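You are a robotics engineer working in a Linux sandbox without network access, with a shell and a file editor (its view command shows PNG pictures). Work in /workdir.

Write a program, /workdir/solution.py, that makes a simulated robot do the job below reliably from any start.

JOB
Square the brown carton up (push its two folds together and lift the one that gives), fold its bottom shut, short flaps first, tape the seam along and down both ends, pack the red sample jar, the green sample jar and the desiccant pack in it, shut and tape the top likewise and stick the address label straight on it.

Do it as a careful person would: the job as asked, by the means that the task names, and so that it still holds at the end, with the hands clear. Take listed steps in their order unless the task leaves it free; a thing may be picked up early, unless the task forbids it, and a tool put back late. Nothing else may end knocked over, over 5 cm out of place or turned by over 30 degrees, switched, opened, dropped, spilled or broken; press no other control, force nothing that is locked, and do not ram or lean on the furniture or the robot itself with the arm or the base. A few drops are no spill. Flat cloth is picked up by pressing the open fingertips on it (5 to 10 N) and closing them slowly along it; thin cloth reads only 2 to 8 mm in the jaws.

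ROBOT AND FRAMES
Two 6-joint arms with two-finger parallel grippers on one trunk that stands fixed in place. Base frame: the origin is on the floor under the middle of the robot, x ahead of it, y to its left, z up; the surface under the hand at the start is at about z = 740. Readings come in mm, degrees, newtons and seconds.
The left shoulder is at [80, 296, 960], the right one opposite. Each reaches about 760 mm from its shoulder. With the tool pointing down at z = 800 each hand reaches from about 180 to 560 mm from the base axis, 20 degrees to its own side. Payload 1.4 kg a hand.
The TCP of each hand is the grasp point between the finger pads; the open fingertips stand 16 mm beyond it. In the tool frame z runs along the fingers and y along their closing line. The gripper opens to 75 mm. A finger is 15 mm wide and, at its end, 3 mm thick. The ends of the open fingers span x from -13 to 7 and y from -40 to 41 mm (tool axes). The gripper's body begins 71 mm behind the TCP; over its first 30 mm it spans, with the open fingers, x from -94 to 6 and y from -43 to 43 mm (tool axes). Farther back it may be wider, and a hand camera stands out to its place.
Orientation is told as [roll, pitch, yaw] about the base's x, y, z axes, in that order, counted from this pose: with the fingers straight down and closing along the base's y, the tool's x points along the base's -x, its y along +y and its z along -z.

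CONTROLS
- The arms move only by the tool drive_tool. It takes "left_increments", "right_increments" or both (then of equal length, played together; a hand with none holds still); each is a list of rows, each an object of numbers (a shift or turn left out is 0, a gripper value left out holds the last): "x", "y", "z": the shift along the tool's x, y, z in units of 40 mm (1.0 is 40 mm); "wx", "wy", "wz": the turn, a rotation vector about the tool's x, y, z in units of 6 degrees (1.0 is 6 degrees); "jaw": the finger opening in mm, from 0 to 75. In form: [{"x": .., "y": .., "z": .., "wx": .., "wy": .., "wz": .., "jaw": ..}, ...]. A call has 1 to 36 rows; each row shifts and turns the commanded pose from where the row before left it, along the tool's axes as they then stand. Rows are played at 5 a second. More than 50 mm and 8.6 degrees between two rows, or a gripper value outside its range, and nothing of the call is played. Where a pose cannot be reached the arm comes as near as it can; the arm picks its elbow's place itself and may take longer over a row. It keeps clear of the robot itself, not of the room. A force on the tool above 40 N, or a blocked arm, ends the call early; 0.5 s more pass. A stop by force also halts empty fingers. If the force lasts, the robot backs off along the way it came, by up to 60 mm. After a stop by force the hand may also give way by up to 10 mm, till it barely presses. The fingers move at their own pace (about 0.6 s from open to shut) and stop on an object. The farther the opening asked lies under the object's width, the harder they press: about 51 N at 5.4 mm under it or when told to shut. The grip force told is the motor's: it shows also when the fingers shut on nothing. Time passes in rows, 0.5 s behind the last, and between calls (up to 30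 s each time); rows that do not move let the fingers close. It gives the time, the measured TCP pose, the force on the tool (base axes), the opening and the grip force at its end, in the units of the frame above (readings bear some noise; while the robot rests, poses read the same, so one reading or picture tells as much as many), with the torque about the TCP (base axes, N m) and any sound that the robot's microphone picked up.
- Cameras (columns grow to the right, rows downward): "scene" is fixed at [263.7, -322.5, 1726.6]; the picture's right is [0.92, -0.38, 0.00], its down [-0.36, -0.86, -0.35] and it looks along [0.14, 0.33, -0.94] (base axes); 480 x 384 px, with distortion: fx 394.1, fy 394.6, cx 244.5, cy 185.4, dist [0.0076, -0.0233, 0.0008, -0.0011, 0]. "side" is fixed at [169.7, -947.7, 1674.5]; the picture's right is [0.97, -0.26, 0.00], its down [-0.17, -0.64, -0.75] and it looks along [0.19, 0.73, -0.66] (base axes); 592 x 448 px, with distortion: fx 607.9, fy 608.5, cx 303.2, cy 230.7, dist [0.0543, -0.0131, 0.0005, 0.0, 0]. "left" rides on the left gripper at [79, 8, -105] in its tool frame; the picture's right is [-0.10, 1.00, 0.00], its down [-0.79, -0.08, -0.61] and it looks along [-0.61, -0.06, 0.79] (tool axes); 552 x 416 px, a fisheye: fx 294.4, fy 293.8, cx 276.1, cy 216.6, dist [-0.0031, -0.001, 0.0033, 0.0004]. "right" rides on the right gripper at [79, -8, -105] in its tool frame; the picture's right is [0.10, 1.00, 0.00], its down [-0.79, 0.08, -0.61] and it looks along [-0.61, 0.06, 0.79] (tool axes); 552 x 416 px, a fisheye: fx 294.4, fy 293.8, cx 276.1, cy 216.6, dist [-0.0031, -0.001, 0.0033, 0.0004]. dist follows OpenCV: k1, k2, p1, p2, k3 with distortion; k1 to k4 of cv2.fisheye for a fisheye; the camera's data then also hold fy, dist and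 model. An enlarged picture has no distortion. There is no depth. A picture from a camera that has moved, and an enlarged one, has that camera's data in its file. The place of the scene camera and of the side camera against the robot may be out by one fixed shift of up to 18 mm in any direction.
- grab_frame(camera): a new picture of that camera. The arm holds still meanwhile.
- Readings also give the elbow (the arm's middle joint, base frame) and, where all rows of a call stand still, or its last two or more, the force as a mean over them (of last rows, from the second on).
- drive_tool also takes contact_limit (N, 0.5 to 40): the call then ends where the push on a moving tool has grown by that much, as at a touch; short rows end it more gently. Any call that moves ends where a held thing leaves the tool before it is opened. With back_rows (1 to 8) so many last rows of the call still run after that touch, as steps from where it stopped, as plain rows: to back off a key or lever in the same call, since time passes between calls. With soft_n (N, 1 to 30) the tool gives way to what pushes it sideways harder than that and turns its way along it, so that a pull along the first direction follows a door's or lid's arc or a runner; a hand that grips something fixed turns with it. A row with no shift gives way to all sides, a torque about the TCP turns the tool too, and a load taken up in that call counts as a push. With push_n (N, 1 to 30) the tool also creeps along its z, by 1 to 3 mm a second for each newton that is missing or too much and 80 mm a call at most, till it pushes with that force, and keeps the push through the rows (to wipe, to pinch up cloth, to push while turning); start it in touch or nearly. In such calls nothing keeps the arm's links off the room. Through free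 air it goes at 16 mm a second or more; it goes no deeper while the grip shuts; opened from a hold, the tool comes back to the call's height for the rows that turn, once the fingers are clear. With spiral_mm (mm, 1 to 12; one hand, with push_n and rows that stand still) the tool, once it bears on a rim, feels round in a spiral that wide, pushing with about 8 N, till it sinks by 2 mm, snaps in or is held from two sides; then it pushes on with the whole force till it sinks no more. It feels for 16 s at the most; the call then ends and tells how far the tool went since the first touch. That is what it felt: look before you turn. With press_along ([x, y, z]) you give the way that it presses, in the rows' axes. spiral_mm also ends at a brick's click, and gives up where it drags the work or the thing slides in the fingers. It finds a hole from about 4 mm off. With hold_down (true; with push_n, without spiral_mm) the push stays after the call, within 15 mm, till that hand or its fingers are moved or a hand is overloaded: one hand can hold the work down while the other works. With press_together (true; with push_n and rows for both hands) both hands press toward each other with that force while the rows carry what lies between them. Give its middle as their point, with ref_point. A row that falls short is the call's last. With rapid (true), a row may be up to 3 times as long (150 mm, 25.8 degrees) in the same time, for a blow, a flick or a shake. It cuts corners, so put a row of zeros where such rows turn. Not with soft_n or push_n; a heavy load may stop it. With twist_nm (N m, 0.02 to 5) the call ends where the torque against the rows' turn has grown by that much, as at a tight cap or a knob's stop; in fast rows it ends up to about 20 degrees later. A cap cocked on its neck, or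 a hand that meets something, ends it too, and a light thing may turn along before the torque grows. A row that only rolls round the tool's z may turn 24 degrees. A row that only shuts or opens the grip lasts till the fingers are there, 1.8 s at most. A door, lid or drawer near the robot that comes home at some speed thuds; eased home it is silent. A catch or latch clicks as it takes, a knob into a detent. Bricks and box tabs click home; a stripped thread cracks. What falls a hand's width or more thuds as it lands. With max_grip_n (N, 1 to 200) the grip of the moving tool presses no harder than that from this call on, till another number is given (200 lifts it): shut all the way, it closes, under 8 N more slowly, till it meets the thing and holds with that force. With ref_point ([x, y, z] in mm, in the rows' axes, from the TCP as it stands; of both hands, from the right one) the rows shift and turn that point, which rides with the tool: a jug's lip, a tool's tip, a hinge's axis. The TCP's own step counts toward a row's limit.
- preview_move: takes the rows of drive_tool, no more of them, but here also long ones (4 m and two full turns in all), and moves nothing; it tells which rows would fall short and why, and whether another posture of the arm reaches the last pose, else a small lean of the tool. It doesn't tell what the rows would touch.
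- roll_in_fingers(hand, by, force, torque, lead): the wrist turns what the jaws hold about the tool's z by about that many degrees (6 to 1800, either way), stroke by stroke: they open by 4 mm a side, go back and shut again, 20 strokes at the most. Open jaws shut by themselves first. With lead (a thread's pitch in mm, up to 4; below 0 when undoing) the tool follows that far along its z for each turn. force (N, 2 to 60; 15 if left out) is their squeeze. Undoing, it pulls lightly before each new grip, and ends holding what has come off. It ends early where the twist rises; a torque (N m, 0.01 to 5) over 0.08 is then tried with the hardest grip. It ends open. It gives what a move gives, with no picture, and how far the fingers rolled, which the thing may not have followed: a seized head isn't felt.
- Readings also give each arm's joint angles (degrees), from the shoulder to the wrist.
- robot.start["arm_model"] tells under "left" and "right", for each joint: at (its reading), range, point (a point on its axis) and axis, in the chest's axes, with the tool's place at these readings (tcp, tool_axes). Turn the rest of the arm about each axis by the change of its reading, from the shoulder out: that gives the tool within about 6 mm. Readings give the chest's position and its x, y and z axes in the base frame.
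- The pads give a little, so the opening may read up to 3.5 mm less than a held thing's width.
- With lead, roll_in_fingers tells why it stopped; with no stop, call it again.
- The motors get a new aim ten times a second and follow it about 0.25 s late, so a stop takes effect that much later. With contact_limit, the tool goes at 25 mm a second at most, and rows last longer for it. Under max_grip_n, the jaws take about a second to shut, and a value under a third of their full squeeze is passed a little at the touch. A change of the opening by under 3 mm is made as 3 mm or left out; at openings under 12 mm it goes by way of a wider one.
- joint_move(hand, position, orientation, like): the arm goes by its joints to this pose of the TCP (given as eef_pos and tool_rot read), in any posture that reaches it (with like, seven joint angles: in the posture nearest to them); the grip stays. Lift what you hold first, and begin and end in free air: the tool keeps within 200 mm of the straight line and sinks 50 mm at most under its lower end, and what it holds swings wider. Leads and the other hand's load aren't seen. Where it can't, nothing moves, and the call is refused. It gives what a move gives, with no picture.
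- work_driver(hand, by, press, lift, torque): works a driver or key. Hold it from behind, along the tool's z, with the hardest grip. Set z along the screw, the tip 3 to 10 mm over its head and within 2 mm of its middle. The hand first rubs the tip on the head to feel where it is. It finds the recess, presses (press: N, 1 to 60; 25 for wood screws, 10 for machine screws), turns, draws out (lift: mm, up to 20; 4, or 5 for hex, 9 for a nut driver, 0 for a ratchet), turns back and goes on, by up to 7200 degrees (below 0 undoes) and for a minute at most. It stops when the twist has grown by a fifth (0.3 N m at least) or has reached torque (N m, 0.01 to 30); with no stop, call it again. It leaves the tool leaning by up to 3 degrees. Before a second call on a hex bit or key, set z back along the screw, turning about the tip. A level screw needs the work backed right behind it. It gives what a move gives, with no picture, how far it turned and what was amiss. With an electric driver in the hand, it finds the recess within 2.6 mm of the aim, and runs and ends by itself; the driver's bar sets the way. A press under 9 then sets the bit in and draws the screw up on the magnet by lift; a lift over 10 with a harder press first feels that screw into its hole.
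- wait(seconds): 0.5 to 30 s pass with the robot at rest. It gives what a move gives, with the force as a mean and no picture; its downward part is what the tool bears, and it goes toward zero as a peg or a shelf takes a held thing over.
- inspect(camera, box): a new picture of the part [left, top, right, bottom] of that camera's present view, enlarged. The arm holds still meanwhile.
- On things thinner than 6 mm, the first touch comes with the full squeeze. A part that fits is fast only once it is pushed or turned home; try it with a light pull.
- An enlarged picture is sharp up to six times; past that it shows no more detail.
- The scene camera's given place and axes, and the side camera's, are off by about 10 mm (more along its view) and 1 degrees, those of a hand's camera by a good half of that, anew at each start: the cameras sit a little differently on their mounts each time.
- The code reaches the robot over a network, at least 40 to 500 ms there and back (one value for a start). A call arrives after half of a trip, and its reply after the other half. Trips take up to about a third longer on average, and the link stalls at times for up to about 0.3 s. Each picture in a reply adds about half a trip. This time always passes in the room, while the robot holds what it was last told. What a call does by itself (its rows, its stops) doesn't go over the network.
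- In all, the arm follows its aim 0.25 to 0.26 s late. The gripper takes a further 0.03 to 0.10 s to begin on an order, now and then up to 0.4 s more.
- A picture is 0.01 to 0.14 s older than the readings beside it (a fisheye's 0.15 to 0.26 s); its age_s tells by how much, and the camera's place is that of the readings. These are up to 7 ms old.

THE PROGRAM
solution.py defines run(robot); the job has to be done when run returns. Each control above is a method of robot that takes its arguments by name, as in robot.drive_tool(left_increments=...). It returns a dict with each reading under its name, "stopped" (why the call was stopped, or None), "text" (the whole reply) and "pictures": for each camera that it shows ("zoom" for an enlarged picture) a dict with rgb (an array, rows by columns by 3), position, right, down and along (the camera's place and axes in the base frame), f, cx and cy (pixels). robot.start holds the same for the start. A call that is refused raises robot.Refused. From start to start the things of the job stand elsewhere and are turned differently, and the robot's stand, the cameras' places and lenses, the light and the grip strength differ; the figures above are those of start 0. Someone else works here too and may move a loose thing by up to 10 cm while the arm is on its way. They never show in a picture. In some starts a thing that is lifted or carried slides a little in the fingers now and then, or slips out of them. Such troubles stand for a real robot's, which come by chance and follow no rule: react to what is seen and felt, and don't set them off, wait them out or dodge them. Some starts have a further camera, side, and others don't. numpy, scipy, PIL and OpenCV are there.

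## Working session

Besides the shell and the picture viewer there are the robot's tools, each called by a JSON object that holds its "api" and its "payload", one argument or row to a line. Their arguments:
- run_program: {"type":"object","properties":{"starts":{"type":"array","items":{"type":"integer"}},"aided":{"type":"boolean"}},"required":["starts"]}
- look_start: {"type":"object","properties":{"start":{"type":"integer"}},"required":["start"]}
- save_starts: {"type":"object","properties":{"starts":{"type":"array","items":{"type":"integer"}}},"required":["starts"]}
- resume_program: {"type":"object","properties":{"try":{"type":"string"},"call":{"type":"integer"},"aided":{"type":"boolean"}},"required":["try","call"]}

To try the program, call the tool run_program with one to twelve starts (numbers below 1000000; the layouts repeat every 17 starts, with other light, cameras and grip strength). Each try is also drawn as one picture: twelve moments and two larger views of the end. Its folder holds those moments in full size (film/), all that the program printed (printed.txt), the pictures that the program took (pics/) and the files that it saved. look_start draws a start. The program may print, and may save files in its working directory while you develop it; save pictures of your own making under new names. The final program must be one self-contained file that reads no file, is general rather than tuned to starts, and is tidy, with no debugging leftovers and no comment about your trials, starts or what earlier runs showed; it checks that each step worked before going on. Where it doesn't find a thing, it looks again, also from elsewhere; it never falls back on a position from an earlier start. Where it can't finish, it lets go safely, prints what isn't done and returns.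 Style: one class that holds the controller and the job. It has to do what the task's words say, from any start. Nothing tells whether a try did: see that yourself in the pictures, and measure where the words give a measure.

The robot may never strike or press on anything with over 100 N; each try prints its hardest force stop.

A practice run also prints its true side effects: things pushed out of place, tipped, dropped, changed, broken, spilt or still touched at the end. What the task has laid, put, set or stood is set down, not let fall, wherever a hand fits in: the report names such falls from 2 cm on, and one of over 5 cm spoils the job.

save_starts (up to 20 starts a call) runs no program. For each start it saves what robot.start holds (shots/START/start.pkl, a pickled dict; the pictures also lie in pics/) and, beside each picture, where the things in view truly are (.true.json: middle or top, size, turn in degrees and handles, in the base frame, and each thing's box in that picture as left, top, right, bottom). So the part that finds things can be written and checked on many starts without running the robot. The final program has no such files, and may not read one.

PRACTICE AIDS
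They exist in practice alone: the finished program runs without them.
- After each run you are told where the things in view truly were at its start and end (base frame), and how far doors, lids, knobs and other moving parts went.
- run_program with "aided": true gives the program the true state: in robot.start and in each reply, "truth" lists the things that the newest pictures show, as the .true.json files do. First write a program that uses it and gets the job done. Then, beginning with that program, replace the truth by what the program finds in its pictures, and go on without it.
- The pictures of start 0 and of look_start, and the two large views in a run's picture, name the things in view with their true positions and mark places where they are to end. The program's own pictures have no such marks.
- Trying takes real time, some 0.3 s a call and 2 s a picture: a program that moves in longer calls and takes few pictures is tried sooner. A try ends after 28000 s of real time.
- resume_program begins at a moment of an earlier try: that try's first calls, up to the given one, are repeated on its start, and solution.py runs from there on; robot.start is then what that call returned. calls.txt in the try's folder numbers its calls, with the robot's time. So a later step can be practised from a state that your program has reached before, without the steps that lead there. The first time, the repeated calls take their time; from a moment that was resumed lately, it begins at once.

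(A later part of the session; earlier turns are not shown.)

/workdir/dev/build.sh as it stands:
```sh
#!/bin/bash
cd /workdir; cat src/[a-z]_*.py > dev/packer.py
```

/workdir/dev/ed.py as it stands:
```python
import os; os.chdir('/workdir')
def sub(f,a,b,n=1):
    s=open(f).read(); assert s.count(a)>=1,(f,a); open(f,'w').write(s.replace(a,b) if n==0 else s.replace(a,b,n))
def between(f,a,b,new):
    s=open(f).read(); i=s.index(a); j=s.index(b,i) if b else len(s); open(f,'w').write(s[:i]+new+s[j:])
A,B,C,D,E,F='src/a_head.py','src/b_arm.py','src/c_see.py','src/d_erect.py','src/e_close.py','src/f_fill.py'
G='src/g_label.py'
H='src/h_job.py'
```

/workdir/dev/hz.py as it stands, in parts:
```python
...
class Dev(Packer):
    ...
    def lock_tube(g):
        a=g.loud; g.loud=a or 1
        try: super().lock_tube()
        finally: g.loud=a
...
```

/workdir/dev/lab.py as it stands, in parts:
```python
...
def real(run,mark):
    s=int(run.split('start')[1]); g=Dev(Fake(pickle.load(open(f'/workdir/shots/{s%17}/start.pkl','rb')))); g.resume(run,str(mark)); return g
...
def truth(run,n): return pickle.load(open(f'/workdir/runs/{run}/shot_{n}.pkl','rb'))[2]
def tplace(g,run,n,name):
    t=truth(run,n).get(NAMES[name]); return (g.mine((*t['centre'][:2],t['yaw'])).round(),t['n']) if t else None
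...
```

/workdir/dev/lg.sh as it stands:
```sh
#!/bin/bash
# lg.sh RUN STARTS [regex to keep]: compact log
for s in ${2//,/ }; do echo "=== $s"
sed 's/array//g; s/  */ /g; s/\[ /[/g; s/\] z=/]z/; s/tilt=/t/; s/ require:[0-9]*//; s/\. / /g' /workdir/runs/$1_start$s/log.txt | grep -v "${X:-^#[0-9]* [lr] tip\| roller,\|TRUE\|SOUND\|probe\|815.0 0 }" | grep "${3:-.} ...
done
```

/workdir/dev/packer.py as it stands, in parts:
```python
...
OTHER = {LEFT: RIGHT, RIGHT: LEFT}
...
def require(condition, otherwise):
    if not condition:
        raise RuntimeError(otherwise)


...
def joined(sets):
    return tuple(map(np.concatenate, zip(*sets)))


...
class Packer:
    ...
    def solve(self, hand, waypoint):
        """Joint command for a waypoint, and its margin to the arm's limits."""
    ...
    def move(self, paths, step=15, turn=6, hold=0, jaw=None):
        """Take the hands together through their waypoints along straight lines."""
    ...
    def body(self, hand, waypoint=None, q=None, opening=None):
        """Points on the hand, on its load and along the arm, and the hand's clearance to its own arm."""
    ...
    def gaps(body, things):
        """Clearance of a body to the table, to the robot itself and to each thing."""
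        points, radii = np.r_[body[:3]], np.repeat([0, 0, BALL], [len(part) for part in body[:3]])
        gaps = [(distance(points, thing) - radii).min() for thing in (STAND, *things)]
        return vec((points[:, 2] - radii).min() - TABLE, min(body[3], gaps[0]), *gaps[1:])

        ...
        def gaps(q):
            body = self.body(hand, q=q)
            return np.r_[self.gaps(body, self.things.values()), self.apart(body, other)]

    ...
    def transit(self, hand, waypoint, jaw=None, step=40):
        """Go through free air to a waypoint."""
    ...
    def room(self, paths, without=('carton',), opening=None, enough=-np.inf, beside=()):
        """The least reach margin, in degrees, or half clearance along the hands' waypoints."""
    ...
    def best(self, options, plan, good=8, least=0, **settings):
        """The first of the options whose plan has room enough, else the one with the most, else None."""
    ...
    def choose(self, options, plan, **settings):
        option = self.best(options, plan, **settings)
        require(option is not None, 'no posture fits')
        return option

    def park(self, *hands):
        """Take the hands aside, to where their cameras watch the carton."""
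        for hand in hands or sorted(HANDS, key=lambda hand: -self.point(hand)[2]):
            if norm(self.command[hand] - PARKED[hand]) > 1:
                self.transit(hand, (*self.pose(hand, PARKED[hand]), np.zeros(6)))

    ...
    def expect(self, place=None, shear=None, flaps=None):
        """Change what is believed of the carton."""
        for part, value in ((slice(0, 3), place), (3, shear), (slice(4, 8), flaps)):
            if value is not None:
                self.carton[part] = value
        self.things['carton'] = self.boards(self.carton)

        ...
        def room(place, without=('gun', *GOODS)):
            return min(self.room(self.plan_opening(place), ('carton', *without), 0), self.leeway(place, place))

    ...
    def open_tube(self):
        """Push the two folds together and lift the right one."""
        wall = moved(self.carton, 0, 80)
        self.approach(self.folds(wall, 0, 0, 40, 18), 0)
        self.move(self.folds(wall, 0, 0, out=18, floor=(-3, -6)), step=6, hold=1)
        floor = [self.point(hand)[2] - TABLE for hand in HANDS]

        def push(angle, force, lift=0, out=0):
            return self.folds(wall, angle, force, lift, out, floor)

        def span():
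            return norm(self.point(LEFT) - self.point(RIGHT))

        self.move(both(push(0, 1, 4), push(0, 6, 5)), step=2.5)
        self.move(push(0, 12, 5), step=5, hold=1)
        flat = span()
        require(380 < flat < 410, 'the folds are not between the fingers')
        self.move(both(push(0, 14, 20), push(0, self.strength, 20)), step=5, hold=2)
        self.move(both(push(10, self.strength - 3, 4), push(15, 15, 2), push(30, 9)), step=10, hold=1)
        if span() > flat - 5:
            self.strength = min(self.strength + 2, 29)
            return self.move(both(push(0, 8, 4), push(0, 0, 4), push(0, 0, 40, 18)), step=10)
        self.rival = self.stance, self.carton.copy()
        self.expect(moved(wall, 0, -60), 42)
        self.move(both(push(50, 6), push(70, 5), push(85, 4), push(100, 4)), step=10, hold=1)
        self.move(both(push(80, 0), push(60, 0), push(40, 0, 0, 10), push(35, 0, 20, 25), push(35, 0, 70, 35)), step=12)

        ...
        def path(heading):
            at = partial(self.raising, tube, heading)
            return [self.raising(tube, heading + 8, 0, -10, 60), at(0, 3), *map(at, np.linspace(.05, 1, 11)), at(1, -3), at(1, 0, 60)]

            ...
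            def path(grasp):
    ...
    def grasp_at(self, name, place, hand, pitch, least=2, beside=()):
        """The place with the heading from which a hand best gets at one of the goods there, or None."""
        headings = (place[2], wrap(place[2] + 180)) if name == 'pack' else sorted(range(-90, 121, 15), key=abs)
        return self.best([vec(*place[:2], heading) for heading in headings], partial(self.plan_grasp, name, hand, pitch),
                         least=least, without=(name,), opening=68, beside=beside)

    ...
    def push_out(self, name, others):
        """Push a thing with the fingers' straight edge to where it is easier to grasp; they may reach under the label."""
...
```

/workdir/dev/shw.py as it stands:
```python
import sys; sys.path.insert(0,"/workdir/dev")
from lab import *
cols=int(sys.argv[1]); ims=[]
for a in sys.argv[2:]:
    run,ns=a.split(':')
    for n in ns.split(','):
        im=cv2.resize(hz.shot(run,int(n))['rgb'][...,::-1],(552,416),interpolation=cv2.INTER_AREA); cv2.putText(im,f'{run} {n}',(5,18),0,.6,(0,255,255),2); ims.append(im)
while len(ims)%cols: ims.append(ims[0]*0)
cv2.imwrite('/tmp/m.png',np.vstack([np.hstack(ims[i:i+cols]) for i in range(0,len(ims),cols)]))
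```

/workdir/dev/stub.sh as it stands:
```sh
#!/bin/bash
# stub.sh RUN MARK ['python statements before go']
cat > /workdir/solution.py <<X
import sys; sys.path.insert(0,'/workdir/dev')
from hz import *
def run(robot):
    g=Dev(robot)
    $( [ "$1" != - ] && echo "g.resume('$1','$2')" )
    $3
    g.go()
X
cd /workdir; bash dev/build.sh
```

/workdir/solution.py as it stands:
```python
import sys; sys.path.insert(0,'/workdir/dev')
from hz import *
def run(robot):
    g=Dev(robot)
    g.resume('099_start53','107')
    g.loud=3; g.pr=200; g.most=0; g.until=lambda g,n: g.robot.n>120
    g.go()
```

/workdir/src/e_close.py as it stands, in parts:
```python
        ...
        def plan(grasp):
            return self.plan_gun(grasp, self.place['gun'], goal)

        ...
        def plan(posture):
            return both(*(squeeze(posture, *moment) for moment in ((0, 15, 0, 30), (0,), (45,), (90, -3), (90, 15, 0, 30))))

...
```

```bash
cd /workdir; cat src/f_fill.py; W=200 bash dev/lg.sh 099 52 | tail -22 | cut -c1-150
```

```text
    # ---- the goods

    def look_for(self, name):
        """Find a thing again, from above where it was and then from further off."""
        last = self.place[name]
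        hand = RIGHT if name == 'gun' or last[1] < -40 else LEFT
        middle = spot(last, (100 * (name == 'gun'), 0, 0))
        self.park(OTHER[hand])
        for shift, height in (((0, 0, 0), 290), ((0, 0, 0), 380), ((-60, -60, 0), 330), ((-60, 80, 0), 330)):
            place = self.find(name, self.look_from_above(hand, middle + shift, height), last)
            if place is not None:
                return self.note(name, place)
        self.park(hand)
        place = self.find(name, self.view(self.shoot('scene')))
        require(place is not None, f'the {name} is lost')
        self.note(name, place)

    def confirm(self, name, hand):
        """Make sure, from the waiting hand, that a thing has not been moved."""
        camera, last = self.view(self.shoot(hand)), self.place[name]
        seen, (x, y) = self.find(name, camera, last), last[:2] - camera['position'][:2]
        doubt = 34 if name == 'gun' else 20, 10, 12
        if seen is not None and norm(wrap(seen - last, vec(2000, 2000, 180)) @ rz(np.degrees(np.arctan2(y, x))) / doubt) > 1:
            self.note(name, seen)
            raise RuntimeError(f'the {name} has been moved')

    def inside(self, place):
        """Whether a place lies in the open carton."""
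        return self.stance == UPRIGHT and (abs(vec(*(place - self.carton[:3])[:2], 0) @ rz(self.carton[2])) < (115, 80, 1)).all()

    def holding(self, name, place, pitch, share=0):
        """A hand on one of the goods, or some share of the way up into the free; the place's heading is the hand's."""
        up = 2 * CARD + 188 * share if self.inside(place) else 70 * share
        return local(place, up * EZ + ((-17, 0, 19) if name == 'pack' else (0, 0, 30)), aim(0, max(pitch, up / 3.5 - 27)), at=(-4, 0, 2))

    def plan_grasp(self, name, hand, pitch, place):
        return {hand: [self.holding(name, place, pitch, share) for share in (0, .25, .65, 1)]}

    def grasp_at(self, name, place, hand, pitch, least=2, beside=()):
        """The place with the heading from which a hand best gets at one of the goods there, or None."""
        headings = (place[2], wrap(place[2] + 180)) if name == 'pack' else sorted(range(-90, 121, 15), key=abs)
        return self.best([vec(*place[:2], heading) for heading in headings], partial(self.plan_grasp, name, hand, pitch),
                         least=least, without=(name,), opening=68, beside=beside)

    def carry(self, name, hand, pitch, pick, drop):
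        path = self.plan_grasp(name, hand, pitch, pick)[hand]
        self.park(OTHER[hand])
        self.transit(hand, path[-1], jaw=70)
        self.confirm(name, hand)
        self.move({hand: path[-2::-1]}, step=10, hold=1)
        self.grip(hand, 0, max_grip_n=30)
        self.held = hand, name, partial(self.set_down, name, hand, pitch, pick)
        self.load[hand] = (corners(self.things.pop(name))[0] - path[0][0]) @ path[0][1]
        require(36 < self.width(hand) < 56, f'the {name} is not in the fingers')
        self.move({hand: path[1:]})
        self.set_down(name, hand, pitch, drop)

    def set_down(self, name, hand, pitch, place):
        path = self.plan_grasp(name, hand, pitch, place)[hand]
        self.transit(hand, path[-1], step=25)
        self.move({hand: path[-2::-1]}, step=10, hold=1)
        require(self.width(hand) > 30, f'the {name} has slipped')
        self.note(name, place)
        self.release(hand, min(self.width(hand) + 14, 75))
        self.move({hand: path[1:]})

    def touch(self, moments, postures, opening, without):
        """Take the fingertips of the handier hand through some moments: (point, height over it, push)."""
        def plan(option):
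            return {option[0]: [way(point + up * EZ, aim(*option[1]), -push * EZ) for point, up, push in moments]}

        (hand, path), = plan(self.choose(product(HANDS, postures), plan, without=without, opening=opening)).items()
        self.park(OTHER[hand])
        self.transit(hand, shifted(path[0], 25 * EZ), jaw=opening)
        self.move({hand: [*path, shifted(path[-1], 25 * EZ)]}, step=6)

    def push_out(self, name, others):
        """Push a thing with the fingers' straight edge to where it is easier to grasp; they may reach under the label."""
        now, (centres, frames, halves) = self.place[name], self.things['feeder']
        feeder = centres + vec((0, 0, 0), (0, 0, 42)), frames, halves + vec((0, 0, 0), (12, 12, -18))
        outline = corners(self.things[name])[0] if name == 'pack' else drum(*now[:2], 25, TABLE, TABLE + 40)
        rise = np.ptp(outline[:, 2]) - 10

        def worth(push):
            shift = rz(push[0]) @ (push[1], 0, 0)
            halfway, there = (distance(outline + shift * share, others).min() for share in (.5, 1))
            x, y, _ = now + shift
            return min(there, 45) + 5 * min(halfway, 0) - np.hypot(x - 380, y - 60) / 4 - 9 * max(self.near_edge + 50 - x, 0)

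        def plan(option):
            (heading, length), hand, sway, lean = option
            axes, rear = ry(lean) @ rx(sway) @ aim(180, 0), ((outline - now) @ rz(heading))[:, 0].min()
            back, aside = rise * np.tan(np.radians((max(lean, 0), sway)))
            start = vec(rear - 14 - back, np.clip(aside / 2, -9, 9), 10 + 13 * abs(cs(sway)[1]))
            end = start + (length + 10, 0, 0)
            points = start - 70 * axes[:, 2], start, (start + end) / 2, end, end - 14 * EX - 70 * axes[:, 2]
            return {hand: [local((*now[:2], heading), point, axes) for point in points]}

        pushes = sorted(product(range(0, 360, 15), (45, 85)), key=worth, reverse=True)[:26]
        option = self.choose(product(pushes, HANDS, (0, 35, -35, 60, -60), (0, 25, -25, 40)), plan, good=2, least=-5,
                             without=(name, 'feeder'), beside=[feeder], opening=22)
        (hand, path), = plan(option).items()
        self.park(OTHER[hand])
        self.transit(hand, path[0], jaw=22)
        self.move({hand: path[1:]}, step=7)
        self.note(name, now + rz(option[0][0]) @ (option[0][1], 0, 0))

    def put_aside(self, name, zone):
        """Move one of the goods to a free spot beside a zone, if it can be to one from which it can be packed."""
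        now, reach = self.place[name], 20 * (name == 'pack')
        others = joined(boxes for other, boxes in self.things.items() if other != name)
        spots = np.array(list(product(np.arange(max(self.near_edge + 40 + reach, 280), 620, 20),
                                      np.arange(-440, self.place['label'][1] + 200, 20), [TABLE + 20])))
        spots = spots[(cdist(spots, zone).min(1) > 42 + reach) & (distance(spots, others) > 44 + reach)]
        crowded = np.maximum(62 + reach - distance(spots, others), 0)
        spots = spots[np.argsort(norm(spots[:, :2] - now[:2]) + 2 * norm(spots[:, :2] - (330, -30)) + 20 * crowded)]
        picks = [(hand, pitch, self.grasp_at(name, now, hand, pitch)) for hand in HANDS for pitch in (10, 25, 40, 48)]
        picks = sorted((pick for pick in picks if pick[2] is not None),
                       key=lambda pick: -min(6, self.room(self.plan_grasp(name, *pick), (name,), 68)))
        if not picks:
            return self.push_out(name, others)
        station = self.stations[SLOTS[name][0]]
        carton = box(spot(station, 92 * EZ), station[2], (119, 84, 92))
        for handy, at, heading in product((True, False), spots, (60, 30, 90, 0) if name == 'pack' else [0]):
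            place = vec(*at[:2], heading)
            if not handy or self.grasp_at(name, place, RIGHT, SLOTS[name][2], 6, [carton]) is not None:
                for hand, pitch, pick in picks:
                    drop = self.grasp_at(name, place, hand, pitch)
                    if drop is not None:
                        return self.carry(name, hand, pitch, pick, drop)
        raise RuntimeError(f'there is no free spot for the {name}')

    def pack(self):
        """Set the next of the goods into the carton, or first bring it nearer if it lies too far off."""
        name = GOODS[len(self.packed)]
        heading, ahead, pitch = SLOTS[name]
        self.bring(heading)
        zone = self.make_room()
        self.look_for(name)
        pick = self.grasp_at(name, self.place[name], RIGHT, pitch)
        if pick is not None:
            self.carry(name, RIGHT, pitch, pick, moved(self.facing(heading), ahead, 0))
        elif not self.inside(self.place[name]):
            return self.put_aside(name, zone)
        self.packed.append(name)
        del self.things[name]
#268 seen [542 -153 -38 91 90 90 90 90] | lbf=90 [541.3 -150.3 52.4]z858 t88? >roll_quarter
#285 seen [470 -131 -34 88 3 4 4 1] | [468.7 -128.7 145.4]z792 t90? >pack
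#294 STOP stopped in row 22 (right hand): the held thing left the tool; the commanded pose is now the measured one
#294 TROUBLE stopped in row 22 (right hand): the held thing left the tool; the commanded pose is now the measured one pack:1729 carry:1643 set_down:16
#295 snap bbf=90 fbf=90 lbf=90 rbf=90 rw=88 [468.7 -128.7 145.4]z792 t90
#305 seen [470 -130 -34 88 3 4 4 1] | [468.7 -128.7 145.4]z792 t90? >pack
#307 TROUBLE no posture fits pack:1731 put_aside:1708 push_out:1687 choose:545
#308 snap bbf=90 rbf=90 rw=88 [468.7 -128.7 145.4]z792 t90
#317 seen [470 -130 -34 88 3 4 4 1] | [468.7 -128.7 145.4]z792 t90? >pack
#319 TROUBLE no posture fits pack:1731 put_aside:1708 push_out:1687 choose:545
#320 snap bbf=90 rbf=90 rw=88 [468.7 -128.7 145.4]z792 t90
#328 seen [470 -131 -34 88 3 4 4 1] | [468.7 -128.7 145.4]z792 t90? >pack
#330 TROUBLE no posture fits pack:1731 put_aside:1708 push_out:1687 choose:545
#331 snap bbf=90 rbf=90 rw=88 [468.7 -128.7 145.4]z792 t90
#339 seen [469 -130 -34 88 3 4 4 1] | [468.7 -128.7 145.4]z792 t90? >pack
#341 TROUBLE no posture fits pack:1731 put_aside:1708 push_out:1687 choose:545
#342 snap bbf=90 rbf=90 rw=88 [468.7 -128.7 145.4]z792 t90
#350 seen [470 -130 -34 88 3 4 4 1] | [468.7 -128.7 145.4]z792 t90? >pack
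#352 TROUBLE no posture fits pack:1731 put_aside:1708 push_out:1687 choose:545
#353 snap bbf=90 rbf=90 rw=88 [468.7 -128.7 145.4]z792 t90
halted
== end call 353 t=881.6
```

```bash
cd /workdir; ls runs/099_start52/shot_{28,29,30}*.pkl | sed 's/.*shot_//' | tr '\n' ' '; python3 dev/shw.py 2 099_start52:288,303,307,305; cat /tmp/f.py; cat > /tmp/a.py <<'X'
import sys; sys.path.insert(0,"/workdir/dev")
from lab import *
g=real('099_start52','trouble307'); print(g.place, g.carton, g.stations, g.near_edge)
for n in (285,288,303,307): print(n,tplace(g,'099_start52',n,'red'),truth('099_start52',n).get('red sample jar'))
print(g.things['feeder'], g.things['placard'][0])
X
python3 /tmp/a.py
```

```text
283.pkl 284.pkl 285.pkl 287.pkl 29.pkl 290.pkl 303.pkl 304.pkl 305.pkl 307.pkl import sys; sys.path.insert(0,"/workdir/dev")
from lab import *
def dbg(g,name):
    def ch(options,plan,**s):
        R=[]; names=[n for n in g.things if n!=name]
        for i,o in enumerate(options):
            P=plan(o); (h,p),=P.items()
            if min(g.solve(h,w)[1] for w in p)<-5: continue
            G=np.array([g.gaps(g.body(h,w,opening=22),[g.things[n] for n in names]) for w in p])
            R.append((round(g.room(P,(name,),22)),i//30,o,[round(g.solve(h,w)[1]) for w in p],dict((n,x.round()) for n,x in zip(['table','self']+names,G.T) if x.min()<6)))
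        for r in sorted(R,key=lambda r:-r[0])[:6]: print('  ',*r)
        raise RuntimeError
    g.choose=ch
    with suppress(RuntimeError): g.push_out(name,joined(b for o,b in g.things.items() if o!=name))
g=real('096_start45','trouble285'); dbg(g,'red'); print(); g.note('red',vec(557,127,0)); dbg(g,'red')
g=mk(13); g.note('red',vec(648,-47,0)); print(); dbg(g,'red')
g=mk(8); g.note('pack',vec(394,162,103)+rz(165)@(42,0,0)); print(); dbg(g,'pack')
{'label': array([572. , 134.5,  11.2]), 'red': array([614.7,  55.9,   0. ]), 'green': array([395. , 216.5,   0. ]), 'pack': array([498. , 251.5,   0. ]), 'gun': array([ 445.5, -642. ,   24.8])} [ 469.9 -130.3  -34.    88.3    3.3    3.6    3.6    1. ] {90: array([ 455., -210.,   90.]), -35: array([ 455., -130.,  -35.]), -40: array([ 540., -150.,  -40.])} 278.0
285 (array([320., 178., 158.]), 285) {'name': 'red sample jar', 'centre': [319.0, 175.0, 760.0], 'size': [50.0, 50.0, 40.0], 'yaw': 158.0, 'tilt': 0, 'foot_top_z': [740.0, 780.0], 'n': 285}Traceback (most recent call last):
  File "/workdir/dev/shw.py", line 7, in <module>
    im=cv2.resize(hz.shot(run,int(n))['rgb'][...,::-1],(552,416),interpolation=cv2.INTER_AREA); cv2.putText(im,f'{run} {n}',(5,18),0,.6,(0,255,255),2); ims.append(im)
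                  ~~~~~~~^^^^^^^^^^^^
  File "/workdir/dev/hz.py", line 10, in shot
    n,p,t=pickle.load(open(f'/workdir/runs/{run}/shot_{n}.pkl','rb')); p['rgb']=cv2.imdecode(p.pop('png'),1); return Packer.develop(p,p['name'],p['joints'])
                      ~~~~^^^^^^^^^^^^^^^^^^^^^^^^^^^^^^^^^^^^^^^^^^
FileNotFoundError: [Errno 2] No such file or directory: '/workdir/runs/099_start52/shot_288.pkl'
Traceback (most recent call last):
  File "/tmp/a.py", line 4, in <module>
    for n in (285,288,303,307): print(n,tplace(g,'099_start52',n,'red'),truth('099_start52',n).get('red sample jar'))
                                        ~~~~~~^^^^^^^^^^^^^^^^^^^^^^^^^
  File "/workdir/dev/lab.py", line 16, in tplace
    t=truth(run,n).get(NAMES[name]); return (g.mine((*t['centre'][:2],t['yaw'])).round(),t['n']) if t else None
      ~~~~~^^^^^^^
  File "/workdir/dev/lab.py", line 14, in truth
    def truth(run,n): return pickle.load(open(f'/workdir/runs/{run}/shot_{n}.pkl','rb'))[2]
                                         ~~~~^^^^^^^^^^^^^^^^^^^^^^^^^^^^^^^^^^^^^^^^^^
FileNotFoundError: [Errno 2] No such file or directory: '/workdir/runs/099_start52/shot_288.pkl'
```

View /tmp/m.png

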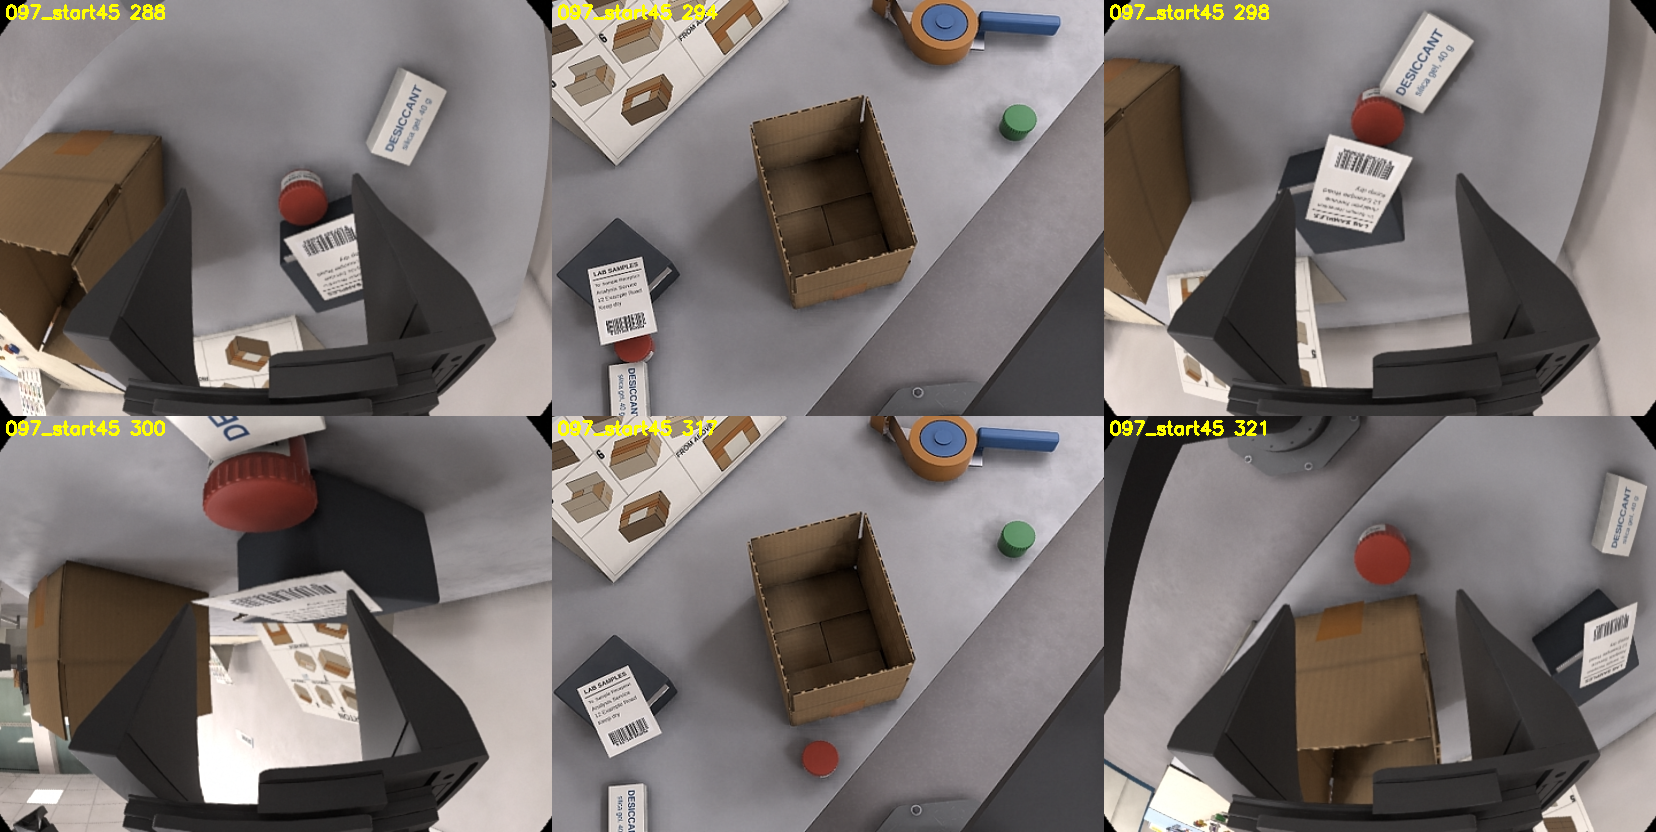

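```bash
cd /workdir; python3 dev/shw.py 3 099_start52:290,303,307; cat > /tmp/a.py <<'X'
import sys; sys.path.insert(0,"/workdir/dev")
from lab import *
g=real('099_start52','trouble307')
for n in (290,303,307): print(n,tplace(g,'099_start52',n,'red'),truth('099_start52',n).get('red sample jar'))
print(g.things['feeder'], g.things['placard'][0]); print(g.things['carton'][0].round())
X
python3 /tmp/a.py; sed -n 290,296p runs/099_start52/calls.txt; grep -A3 "^#295" runs/099_start52/log.txt
```

```text
290 (array([320., 178., 158.]), 290) {'name': 'red sample jar', 'centre': [319.0, 175.0, 760.0], 'size': [50.0, 50.0, 40.0], 'yaw': 158.0, 'tilt': 0, 'foot_top_z': [740.0, 780.0], 'n': 290}
303 (array([613.,  56., 123.]), 303) {'name': 'red sample jar', 'centre': [611.0, 51.0, 760.0], 'size': [50.0, 50.0, 40.0], 'yaw': 123.0, 'tilt': 0, 'foot_top_z': [740.0, 780.0], 'n': 303}
307 (array([613.,  56., 123.]), 307) {'name': 'red sample jar', 'centre': [611.0, 51.0, 760.0], 'size': [50.0, 50.0, 40.0], 'yaw': 123.0, 'tilt': 0, 'foot_top_z': [740.0, 780.0], 'n': 307}
(array([[597.5, 139.6, 777. ],
       [527.9, 125.8, 778. ]]), array([[[ 1. , -0.2,  0. ],
        [ 0.2,  1. ,  0. ],
        [ 0. ,  0. ,  1. ]],

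       [[ 1. , -0.2,  0. ],
        [ 0.2,  1. ,  0. ],
        [ 0. ,  0. ,  1. ]]]), array([[59., 60., 37.],
       [14., 38., 38.]])) [[ 854.3 -105.   851.8]]
[[ 426. -199.  794.]
 [ 450. -165.  742.]
 [ 427. -197.  884.]
 [ 567. -196.  794.]
 [ 531. -173.  745.]
 [ 565. -194.  881.]
 [ 514.  -61.  794.]
 [ 490.  -96.  742.]
 [ 512.  -63.  884.]
 [ 373.  -65.  794.]
 [ 408.  -87.  745.]
 [ 374.  -65.  881.]]
290 762.7 s grab_frame
291 765.6 s drive_tool
292 767.9 s drive_tool
293 770.0 s drive_tool
294 775.6 s drive_tool
295 776.1 s inspect
296 777.7 s drive_tool
#295 snap bbf=90 fbf=90 lbf=90 rbf=90 rw=88 [ 468.7 -128.7  145.4] z=792 tilt=90
#295  l tip=[ 380.4  311.2 1023.2] e=[0. 0. 0.] er=[0. 0. 0.] F=[1.9 1.4 0.3] w=74.5
#295  r tip=[ 571.5  -59.6 1016.9] e=[0. 0. 0.] er=[0. 0. 0.] F=[1.8 1.5 1.4] w=43.8
#305 seen [ 470 -130  -34   88    3    4    4    1] | [ 468.7 -128.7  145.4] z=792 tilt=90?
#305 t=791 -> pack
#307 TROUBLE no posture fits pack:1731 put_aside:1708 push_out:1687 choose:545 require:51
```

View /tmp/m.png

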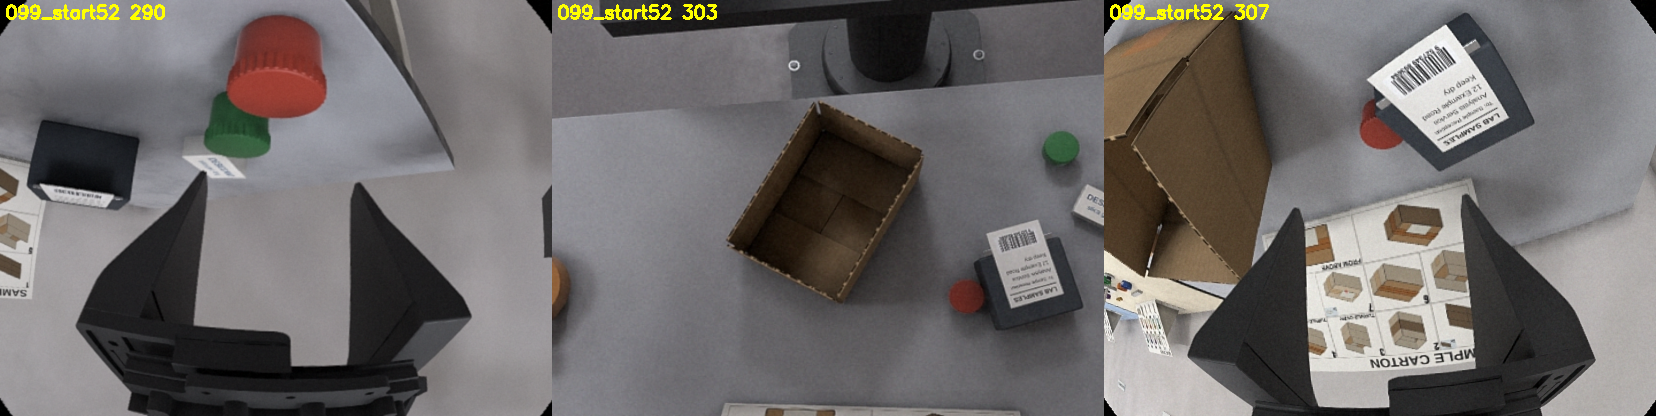

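```bash
cd /workdir; cat > /tmp/f2.py <<'X'
import sys; sys.path.insert(0,"/workdir/dev")
from lab import *
def dbg(g,name,k=6):
    def ch(options,plan,**s):
        R=[]; names=[n for n in g.things if n not in s['without']]
        for i,o in enumerate(options):
            P=plan(o); (h,p),=P.items()
            if min(g.solve(h,w)[1] for w in p)<-8: continue
            G=np.array([g.gaps(g.body(h,w,opening=22),[g.things[n] for n in names]+s['beside']) for w in p])
            R.append((round(g.room(P,s['without'],22,beside=s['beside'])),i//40,o,[round(g.solve(h,w)[1]) for w in p],dict((n,x.round()) for n,x in zip(['table','self']+names+['feeder'],G.T) if x.min()<6)))
        for r in sorted(R,key=lambda r:-r[0])[:k]: print('  ',*r)
        raise RuntimeError
    g.choose=ch
    with suppress(RuntimeError): g.push_out(name,joined(b for o,b in g.things.items() if o!=name))
if __name__=='__main__':
    g=real('099_start52','trouble307'); dbg(g,'red'); print(); g.expect(g.stations[90]); dbg(g,'red')
X
python3 /tmp/f2.py; cat /tmp/e.py; sed -n 1,60p src/e_close.py
```

```text
   -8 20 ((180, 45), 'left', 0, 40) [32, -7, 22, 42, 53] {'feeder': array([  5.,  -8., -11., -16.,  -3.])}
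   -8 21 ((180, 85), 'left', 0, 40) [32, -7, 38, 58, 66] {'feeder': array([  5.,  -8., -14., -16., -10.])}
   -11 16 ((330, 45), 'right', 35, 0) [5, 7, 4, 2, 1] {'carton': array([4., 2., 5., 7., 5.]), 'feeder': array([ 13., -22., -13., -13.,  35.])}
   -14 8 ((195, 85), 'left', 35, 25) [42, 10, 45, 63, 71] {'feeder': array([-13., -26., -28., -20., -17.])}
   -14 8 ((195, 85), 'left', 35, 40) [64, 42, 59, 66, 67] {'feeder': array([-18., -29., -29., -20., -16.])}
   -14 15 ((315, 45), 'right', 35, 0) [22, 22, 19, 14, 18] {'feeder': array([ -0., -28., -18., -16.,  23.])}

   -8 20 ((180, 45), 'left', 0, 40) [32, -7, 22, 42, 53] {'feeder': array([  5.,  -8., -11., -16.,  -3.])}
   -8 21 ((180, 85), 'left', 0, 40) [32, -7, 38, 58, 66] {'feeder': array([  5.,  -8., -14., -16., -10.])}
   -11 16 ((330, 45), 'right', 35, 0) [5, 7, 4, 2, 1] {'feeder': array([ 13., -22., -13., -13.,  35.])}
   -12 16 ((330, 45), 'right', 35, -25) [-2, -2, -5, -7, -5] {'table': array([55.,  3.,  3.,  3., 55.]), 'feeder': array([ -3., -25., -20., -17.,   1.])}
   -14 8 ((195, 85), 'left', 35, 25) [42, 10, 45, 63, 71] {'feeder': array([-13., -26., -28., -20., -17.])}
   -14 8 ((195, 85), 'left', 35, 40) [64, 42, 59, 66, 67] {'feeder': array([-18., -29., -29., -20., -16.])}
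import sys; sys.path.insert(0,"/workdir/dev")
from lab import *
import packer
def picks(g,name):
    return any(g.grasp_at(name,g.place[name],h,p) is not None for h in HANDS for p in (10,25,40,48))
def attempt(g,name):
    out=[]
    g.park=lambda *a:0; g.transit=lambda *a,**k:0; g.move=lambda *a,**k:0
    for k in range(4):
        if picks(g,name): return out,True
        t=time.time(); ch=g.choose
        def c(o,p,**s): r=ch(o,p,**s); out.append((r,round(g.room(p(r),s["without"],22,beside=s["beside"])),round(time.time()-t,1))); return r
        g.choose=c
        try: g.push_out(name,joined(b for o,b in g.things.items() if o!=name))
        except RuntimeError as e: out.append('NONE'); return out,False
        finally: del g.choose
    return out,False
if sys.argv[1]=='real':
    for run,m,name in (('096_start36','trouble67','pack'),('096_start45','trouble285','red')):
        g=real(run,m); print(attempt(g,name),g.place[name])
else:
  R=np.random.default_rng(int(sys.argv[1])); tot=bad=need=0
  for s in range(int(sys.argv[1])%2,17,2):
    g=mk(s); base=dict(g.place)
    for k in range(15):
        name=GOODS[k%3]
        for n in GOODS: g.note(n,base[n])
        others=joined(b for o,b in g.things.items() if o!=name); d=rz(R.uniform(0,360))@EX; L=R.uniform(45,100); p=base[name]+(0,0,R.uniform(-15,15))
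        for i in range(int(L/3)):
            q=p+3*d; P=corners(g.bounds(name,q))[0] if name=='pack' else drum(*q[:2],25,TABLE,TABLE+40); P=np.r_[P,(P[:,None]+P[None]).reshape(-1,3)/2]
            if distance(P,others).min()<0 or q[0]<g.near_edge+30: break
            p=q
        g.note(name,p); o,ok=attempt(g,name); tot+=1; need+=len(o)>0; bad+=not ok
        if o: print(s,name,p.round(),'ok' if ok else 'BAD',o,flush=True)
  print(tot,need,bad)

    # ---- folding the flaps

    def facing(self, heading):
        """Describe the standing carton from the end that lies nearest to a heading."""
        if abs(wrap(self.carton[2] - heading)) > 90:
            self.carton[2] += 180
            self.carton[4:] = np.roll(self.carton[4:], 2)
        self.carton[2] = heading + wrap(self.carton[2] - heading)
        return self.carton[:3].copy()

    def on_flap(self, place, side, angle, along=102, pitch=80, force=0, up=0, back=0, radius=55):
        """A hand that pinches a long flap at some angle; with a force it folds the flap and holds the carton down."""
        bend, (c, s) = rx(side * angle), cs(self.carton[3])
        point = vec(-80 * c * side, 80 * s * side, HINGE[self.stance] + up) + bend @ (along, CARD / 2 * side, radius)
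        torque = side * (.5 - .055 * force * cs(angle)[1]) * (force > 0) * EX
        return local(place, point, bend @ aim(180, pitch), -force * EZ, (0, 0, back), torque)

    def bring(self, heading, shift=0, slack=0):
        """Slide and turn the standing carton to a station: shut, between the fingertips; open, by a long flap."""
        for _ in range(4):
            now, goal = self.facing(heading), self.stations[heading] - shift * EY
            if norm((now - goal) * (.7, 1, 2.5)) < self.slack + slack and now[0] > self.near_edge + 85 * (heading == TAPING):
                return
            self.make_room()
            if self.shut():
                self.drag(goal)
                self.locate()
                continue
            goal = now + (goal - now) / max(1, abs(goal[2] - now[2]) / 70)

            def path(grasp):
                hand, side, turn, along, pitch = grasp
                angle = self.carton[5 + side]

                def at(share, up, back=0):
                    return self.on_flap(now + (goal - now) * share + (0, 0, turn), side * round(cs(turn)[0]), angle,
                                        along, pitch, 0, up, back)

                return {hand: [at(0, 30, 45), at(0, 0), *(at(f, 4) for f in np.linspace(0, 1, 6)), at(1, -2), at(1, 30, 45)]}

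            grasps = product((RIGHT, LEFT), (-1, 1), (0, 180), (0, 40, -40, 90), (20, 35, 50, 65))
            (hand, path), = path(self.choose(sorted(grasps, key=lambda g: abs(g[3])), path)).items()
            self.approach({hand: path[0]}, 60)
            self.move({hand: path[1]})
            self.pinch_card(hand)
            self.expect(goal)
            self.move({hand: path[2:-1]}, hold=1)
            self.grip(hand, 50)
            self.move({hand: path[-1]})
            self.locate()
        raise RuntimeError('the carton does not get to its station')

    def fold_pair(self, place, flaps, hinge, reach, torque, end, postures):
        """Overbend the flaps to the left and right of a place, both at once so that the carton does not slide.
        One that is ahead is pressed nearer to its hinge and harder."""
        rest = dict(zip(HANDS, self.carton[flaps]))
        first = min(rest.values())

        def tip(hand, change, angle, off=4, share=0):
```

```bash
cd /workdir; cat > /tmp/p.py <<'X'
import sys; sys.path.insert(0,'/workdir/dev')
from ed import *
between(F,"        option = self.choose(product(pushes, HANDS, (0, 35","        self.move({hand: path[1:]}, step=7)","""        options = list(product(pushes, HANDS, (0, 35, -35, 18, -18, 60, -60), (0, 25, -25, 45)))
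        for opening, least in ((22, -2), (0, -9)):
            option = self.best(options, plan, good=2, least=least, without=(name, 'feeder'), beside=[feeder], opening=opening)
            if option:
                break
        require(option, f'the {name} cannot be got at')
        (hand, path), = plan(option).items()
        self.park(OTHER[hand])
        self.transit(hand, path[0], jaw=opening)
""")
X
python3 /tmp/p.py; bash dev/build.sh; cat > /tmp/e.py <<'X'
import sys; sys.path.insert(0,"/workdir/dev")
from lab import *
import packer
def picks(g,name):
    return any(g.grasp_at(name,g.place[name],h,p) is not None for h in HANDS for p in (10,25,40,48))
def attempt(g,name):
    out=[]
    g.park=lambda *a:0; g.transit=lambda *a,**k:0; g.move=lambda *a,**k:0
    for k in range(4):
        if picks(g,name): return out,True
        t=time.time(); ch=g.best
        def c(o,p,**s):
            r=ch(o,p,**s)
            if r: out.append((r,s['opening'],round(g.room(p(r),s["without"],s['opening'],beside=s["beside"])),round(time.time()-t,1)))
            return r
        g.best=c
        try: g.push_out(name,joined(b for o,b in g.things.items() if o!=name))
        except RuntimeError as e: out.append('NONE'); return out,False
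        finally: del g.best
    return out,False
if sys.argv[1]=='real':
    for run,m,name in (('096_start36','trouble67','pack'),('096_start45','trouble285','red'),('099_start52','trouble307','red')):
        g=real(run,m); print(attempt(g,name),g.place[name])
X
python3 /tmp/e.py real
```

```text
([(((165, 85), 'right', -35, 45), 22, 4, 0.1)], True) [534.4  15.3 141.6]
([(((270, 85), 'left', 60, 0), 0, -1, 4.9), (((135, 45), 'left', -18, 45), 22, 0, 2.4)], True) [532.7  72.8   0. ]
([(((195, 85), 'left', 0, 45), 0, -4, 4.4), (((150, 45), 'right', -18, 25), 22, -1, 2.6)], True) [493.6  56.4   0. ]
```

```bash
cd /workdir; cat > /tmp/p.py <<'X'
import sys; sys.path.insert(0,'/workdir/dev')
from ed import *
sub(D,"out=18, floor=(-3, -6)), step=6, hold=1)","out=18, floor=(-3, -6)), step=4, hold=1)")
sub('dev/hz.py',"g.loud=a or 1","g.loud=a or 2")
X
python3 /tmp/p.py; bash dev/stub.sh - - "g.most=5"; python3 dev/dry.py 0,2 2>&1 | tail -8 | cut -c1-200
```

```text
 carry green r10 [ 492. -124.]
 carry pack r30 [481. -98.]
  OFFSET fold_pair 1320 left 0 95 95
  OFFSET tape 1497 left 0 101 101
  OFFSET tape 1527 left 0 92 92
 gun [ 486. -616.   35.] [ 508. -616.   25.]
The carton is packed, taped and labelled.
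== end call 320 t=1009 cpu=25
```

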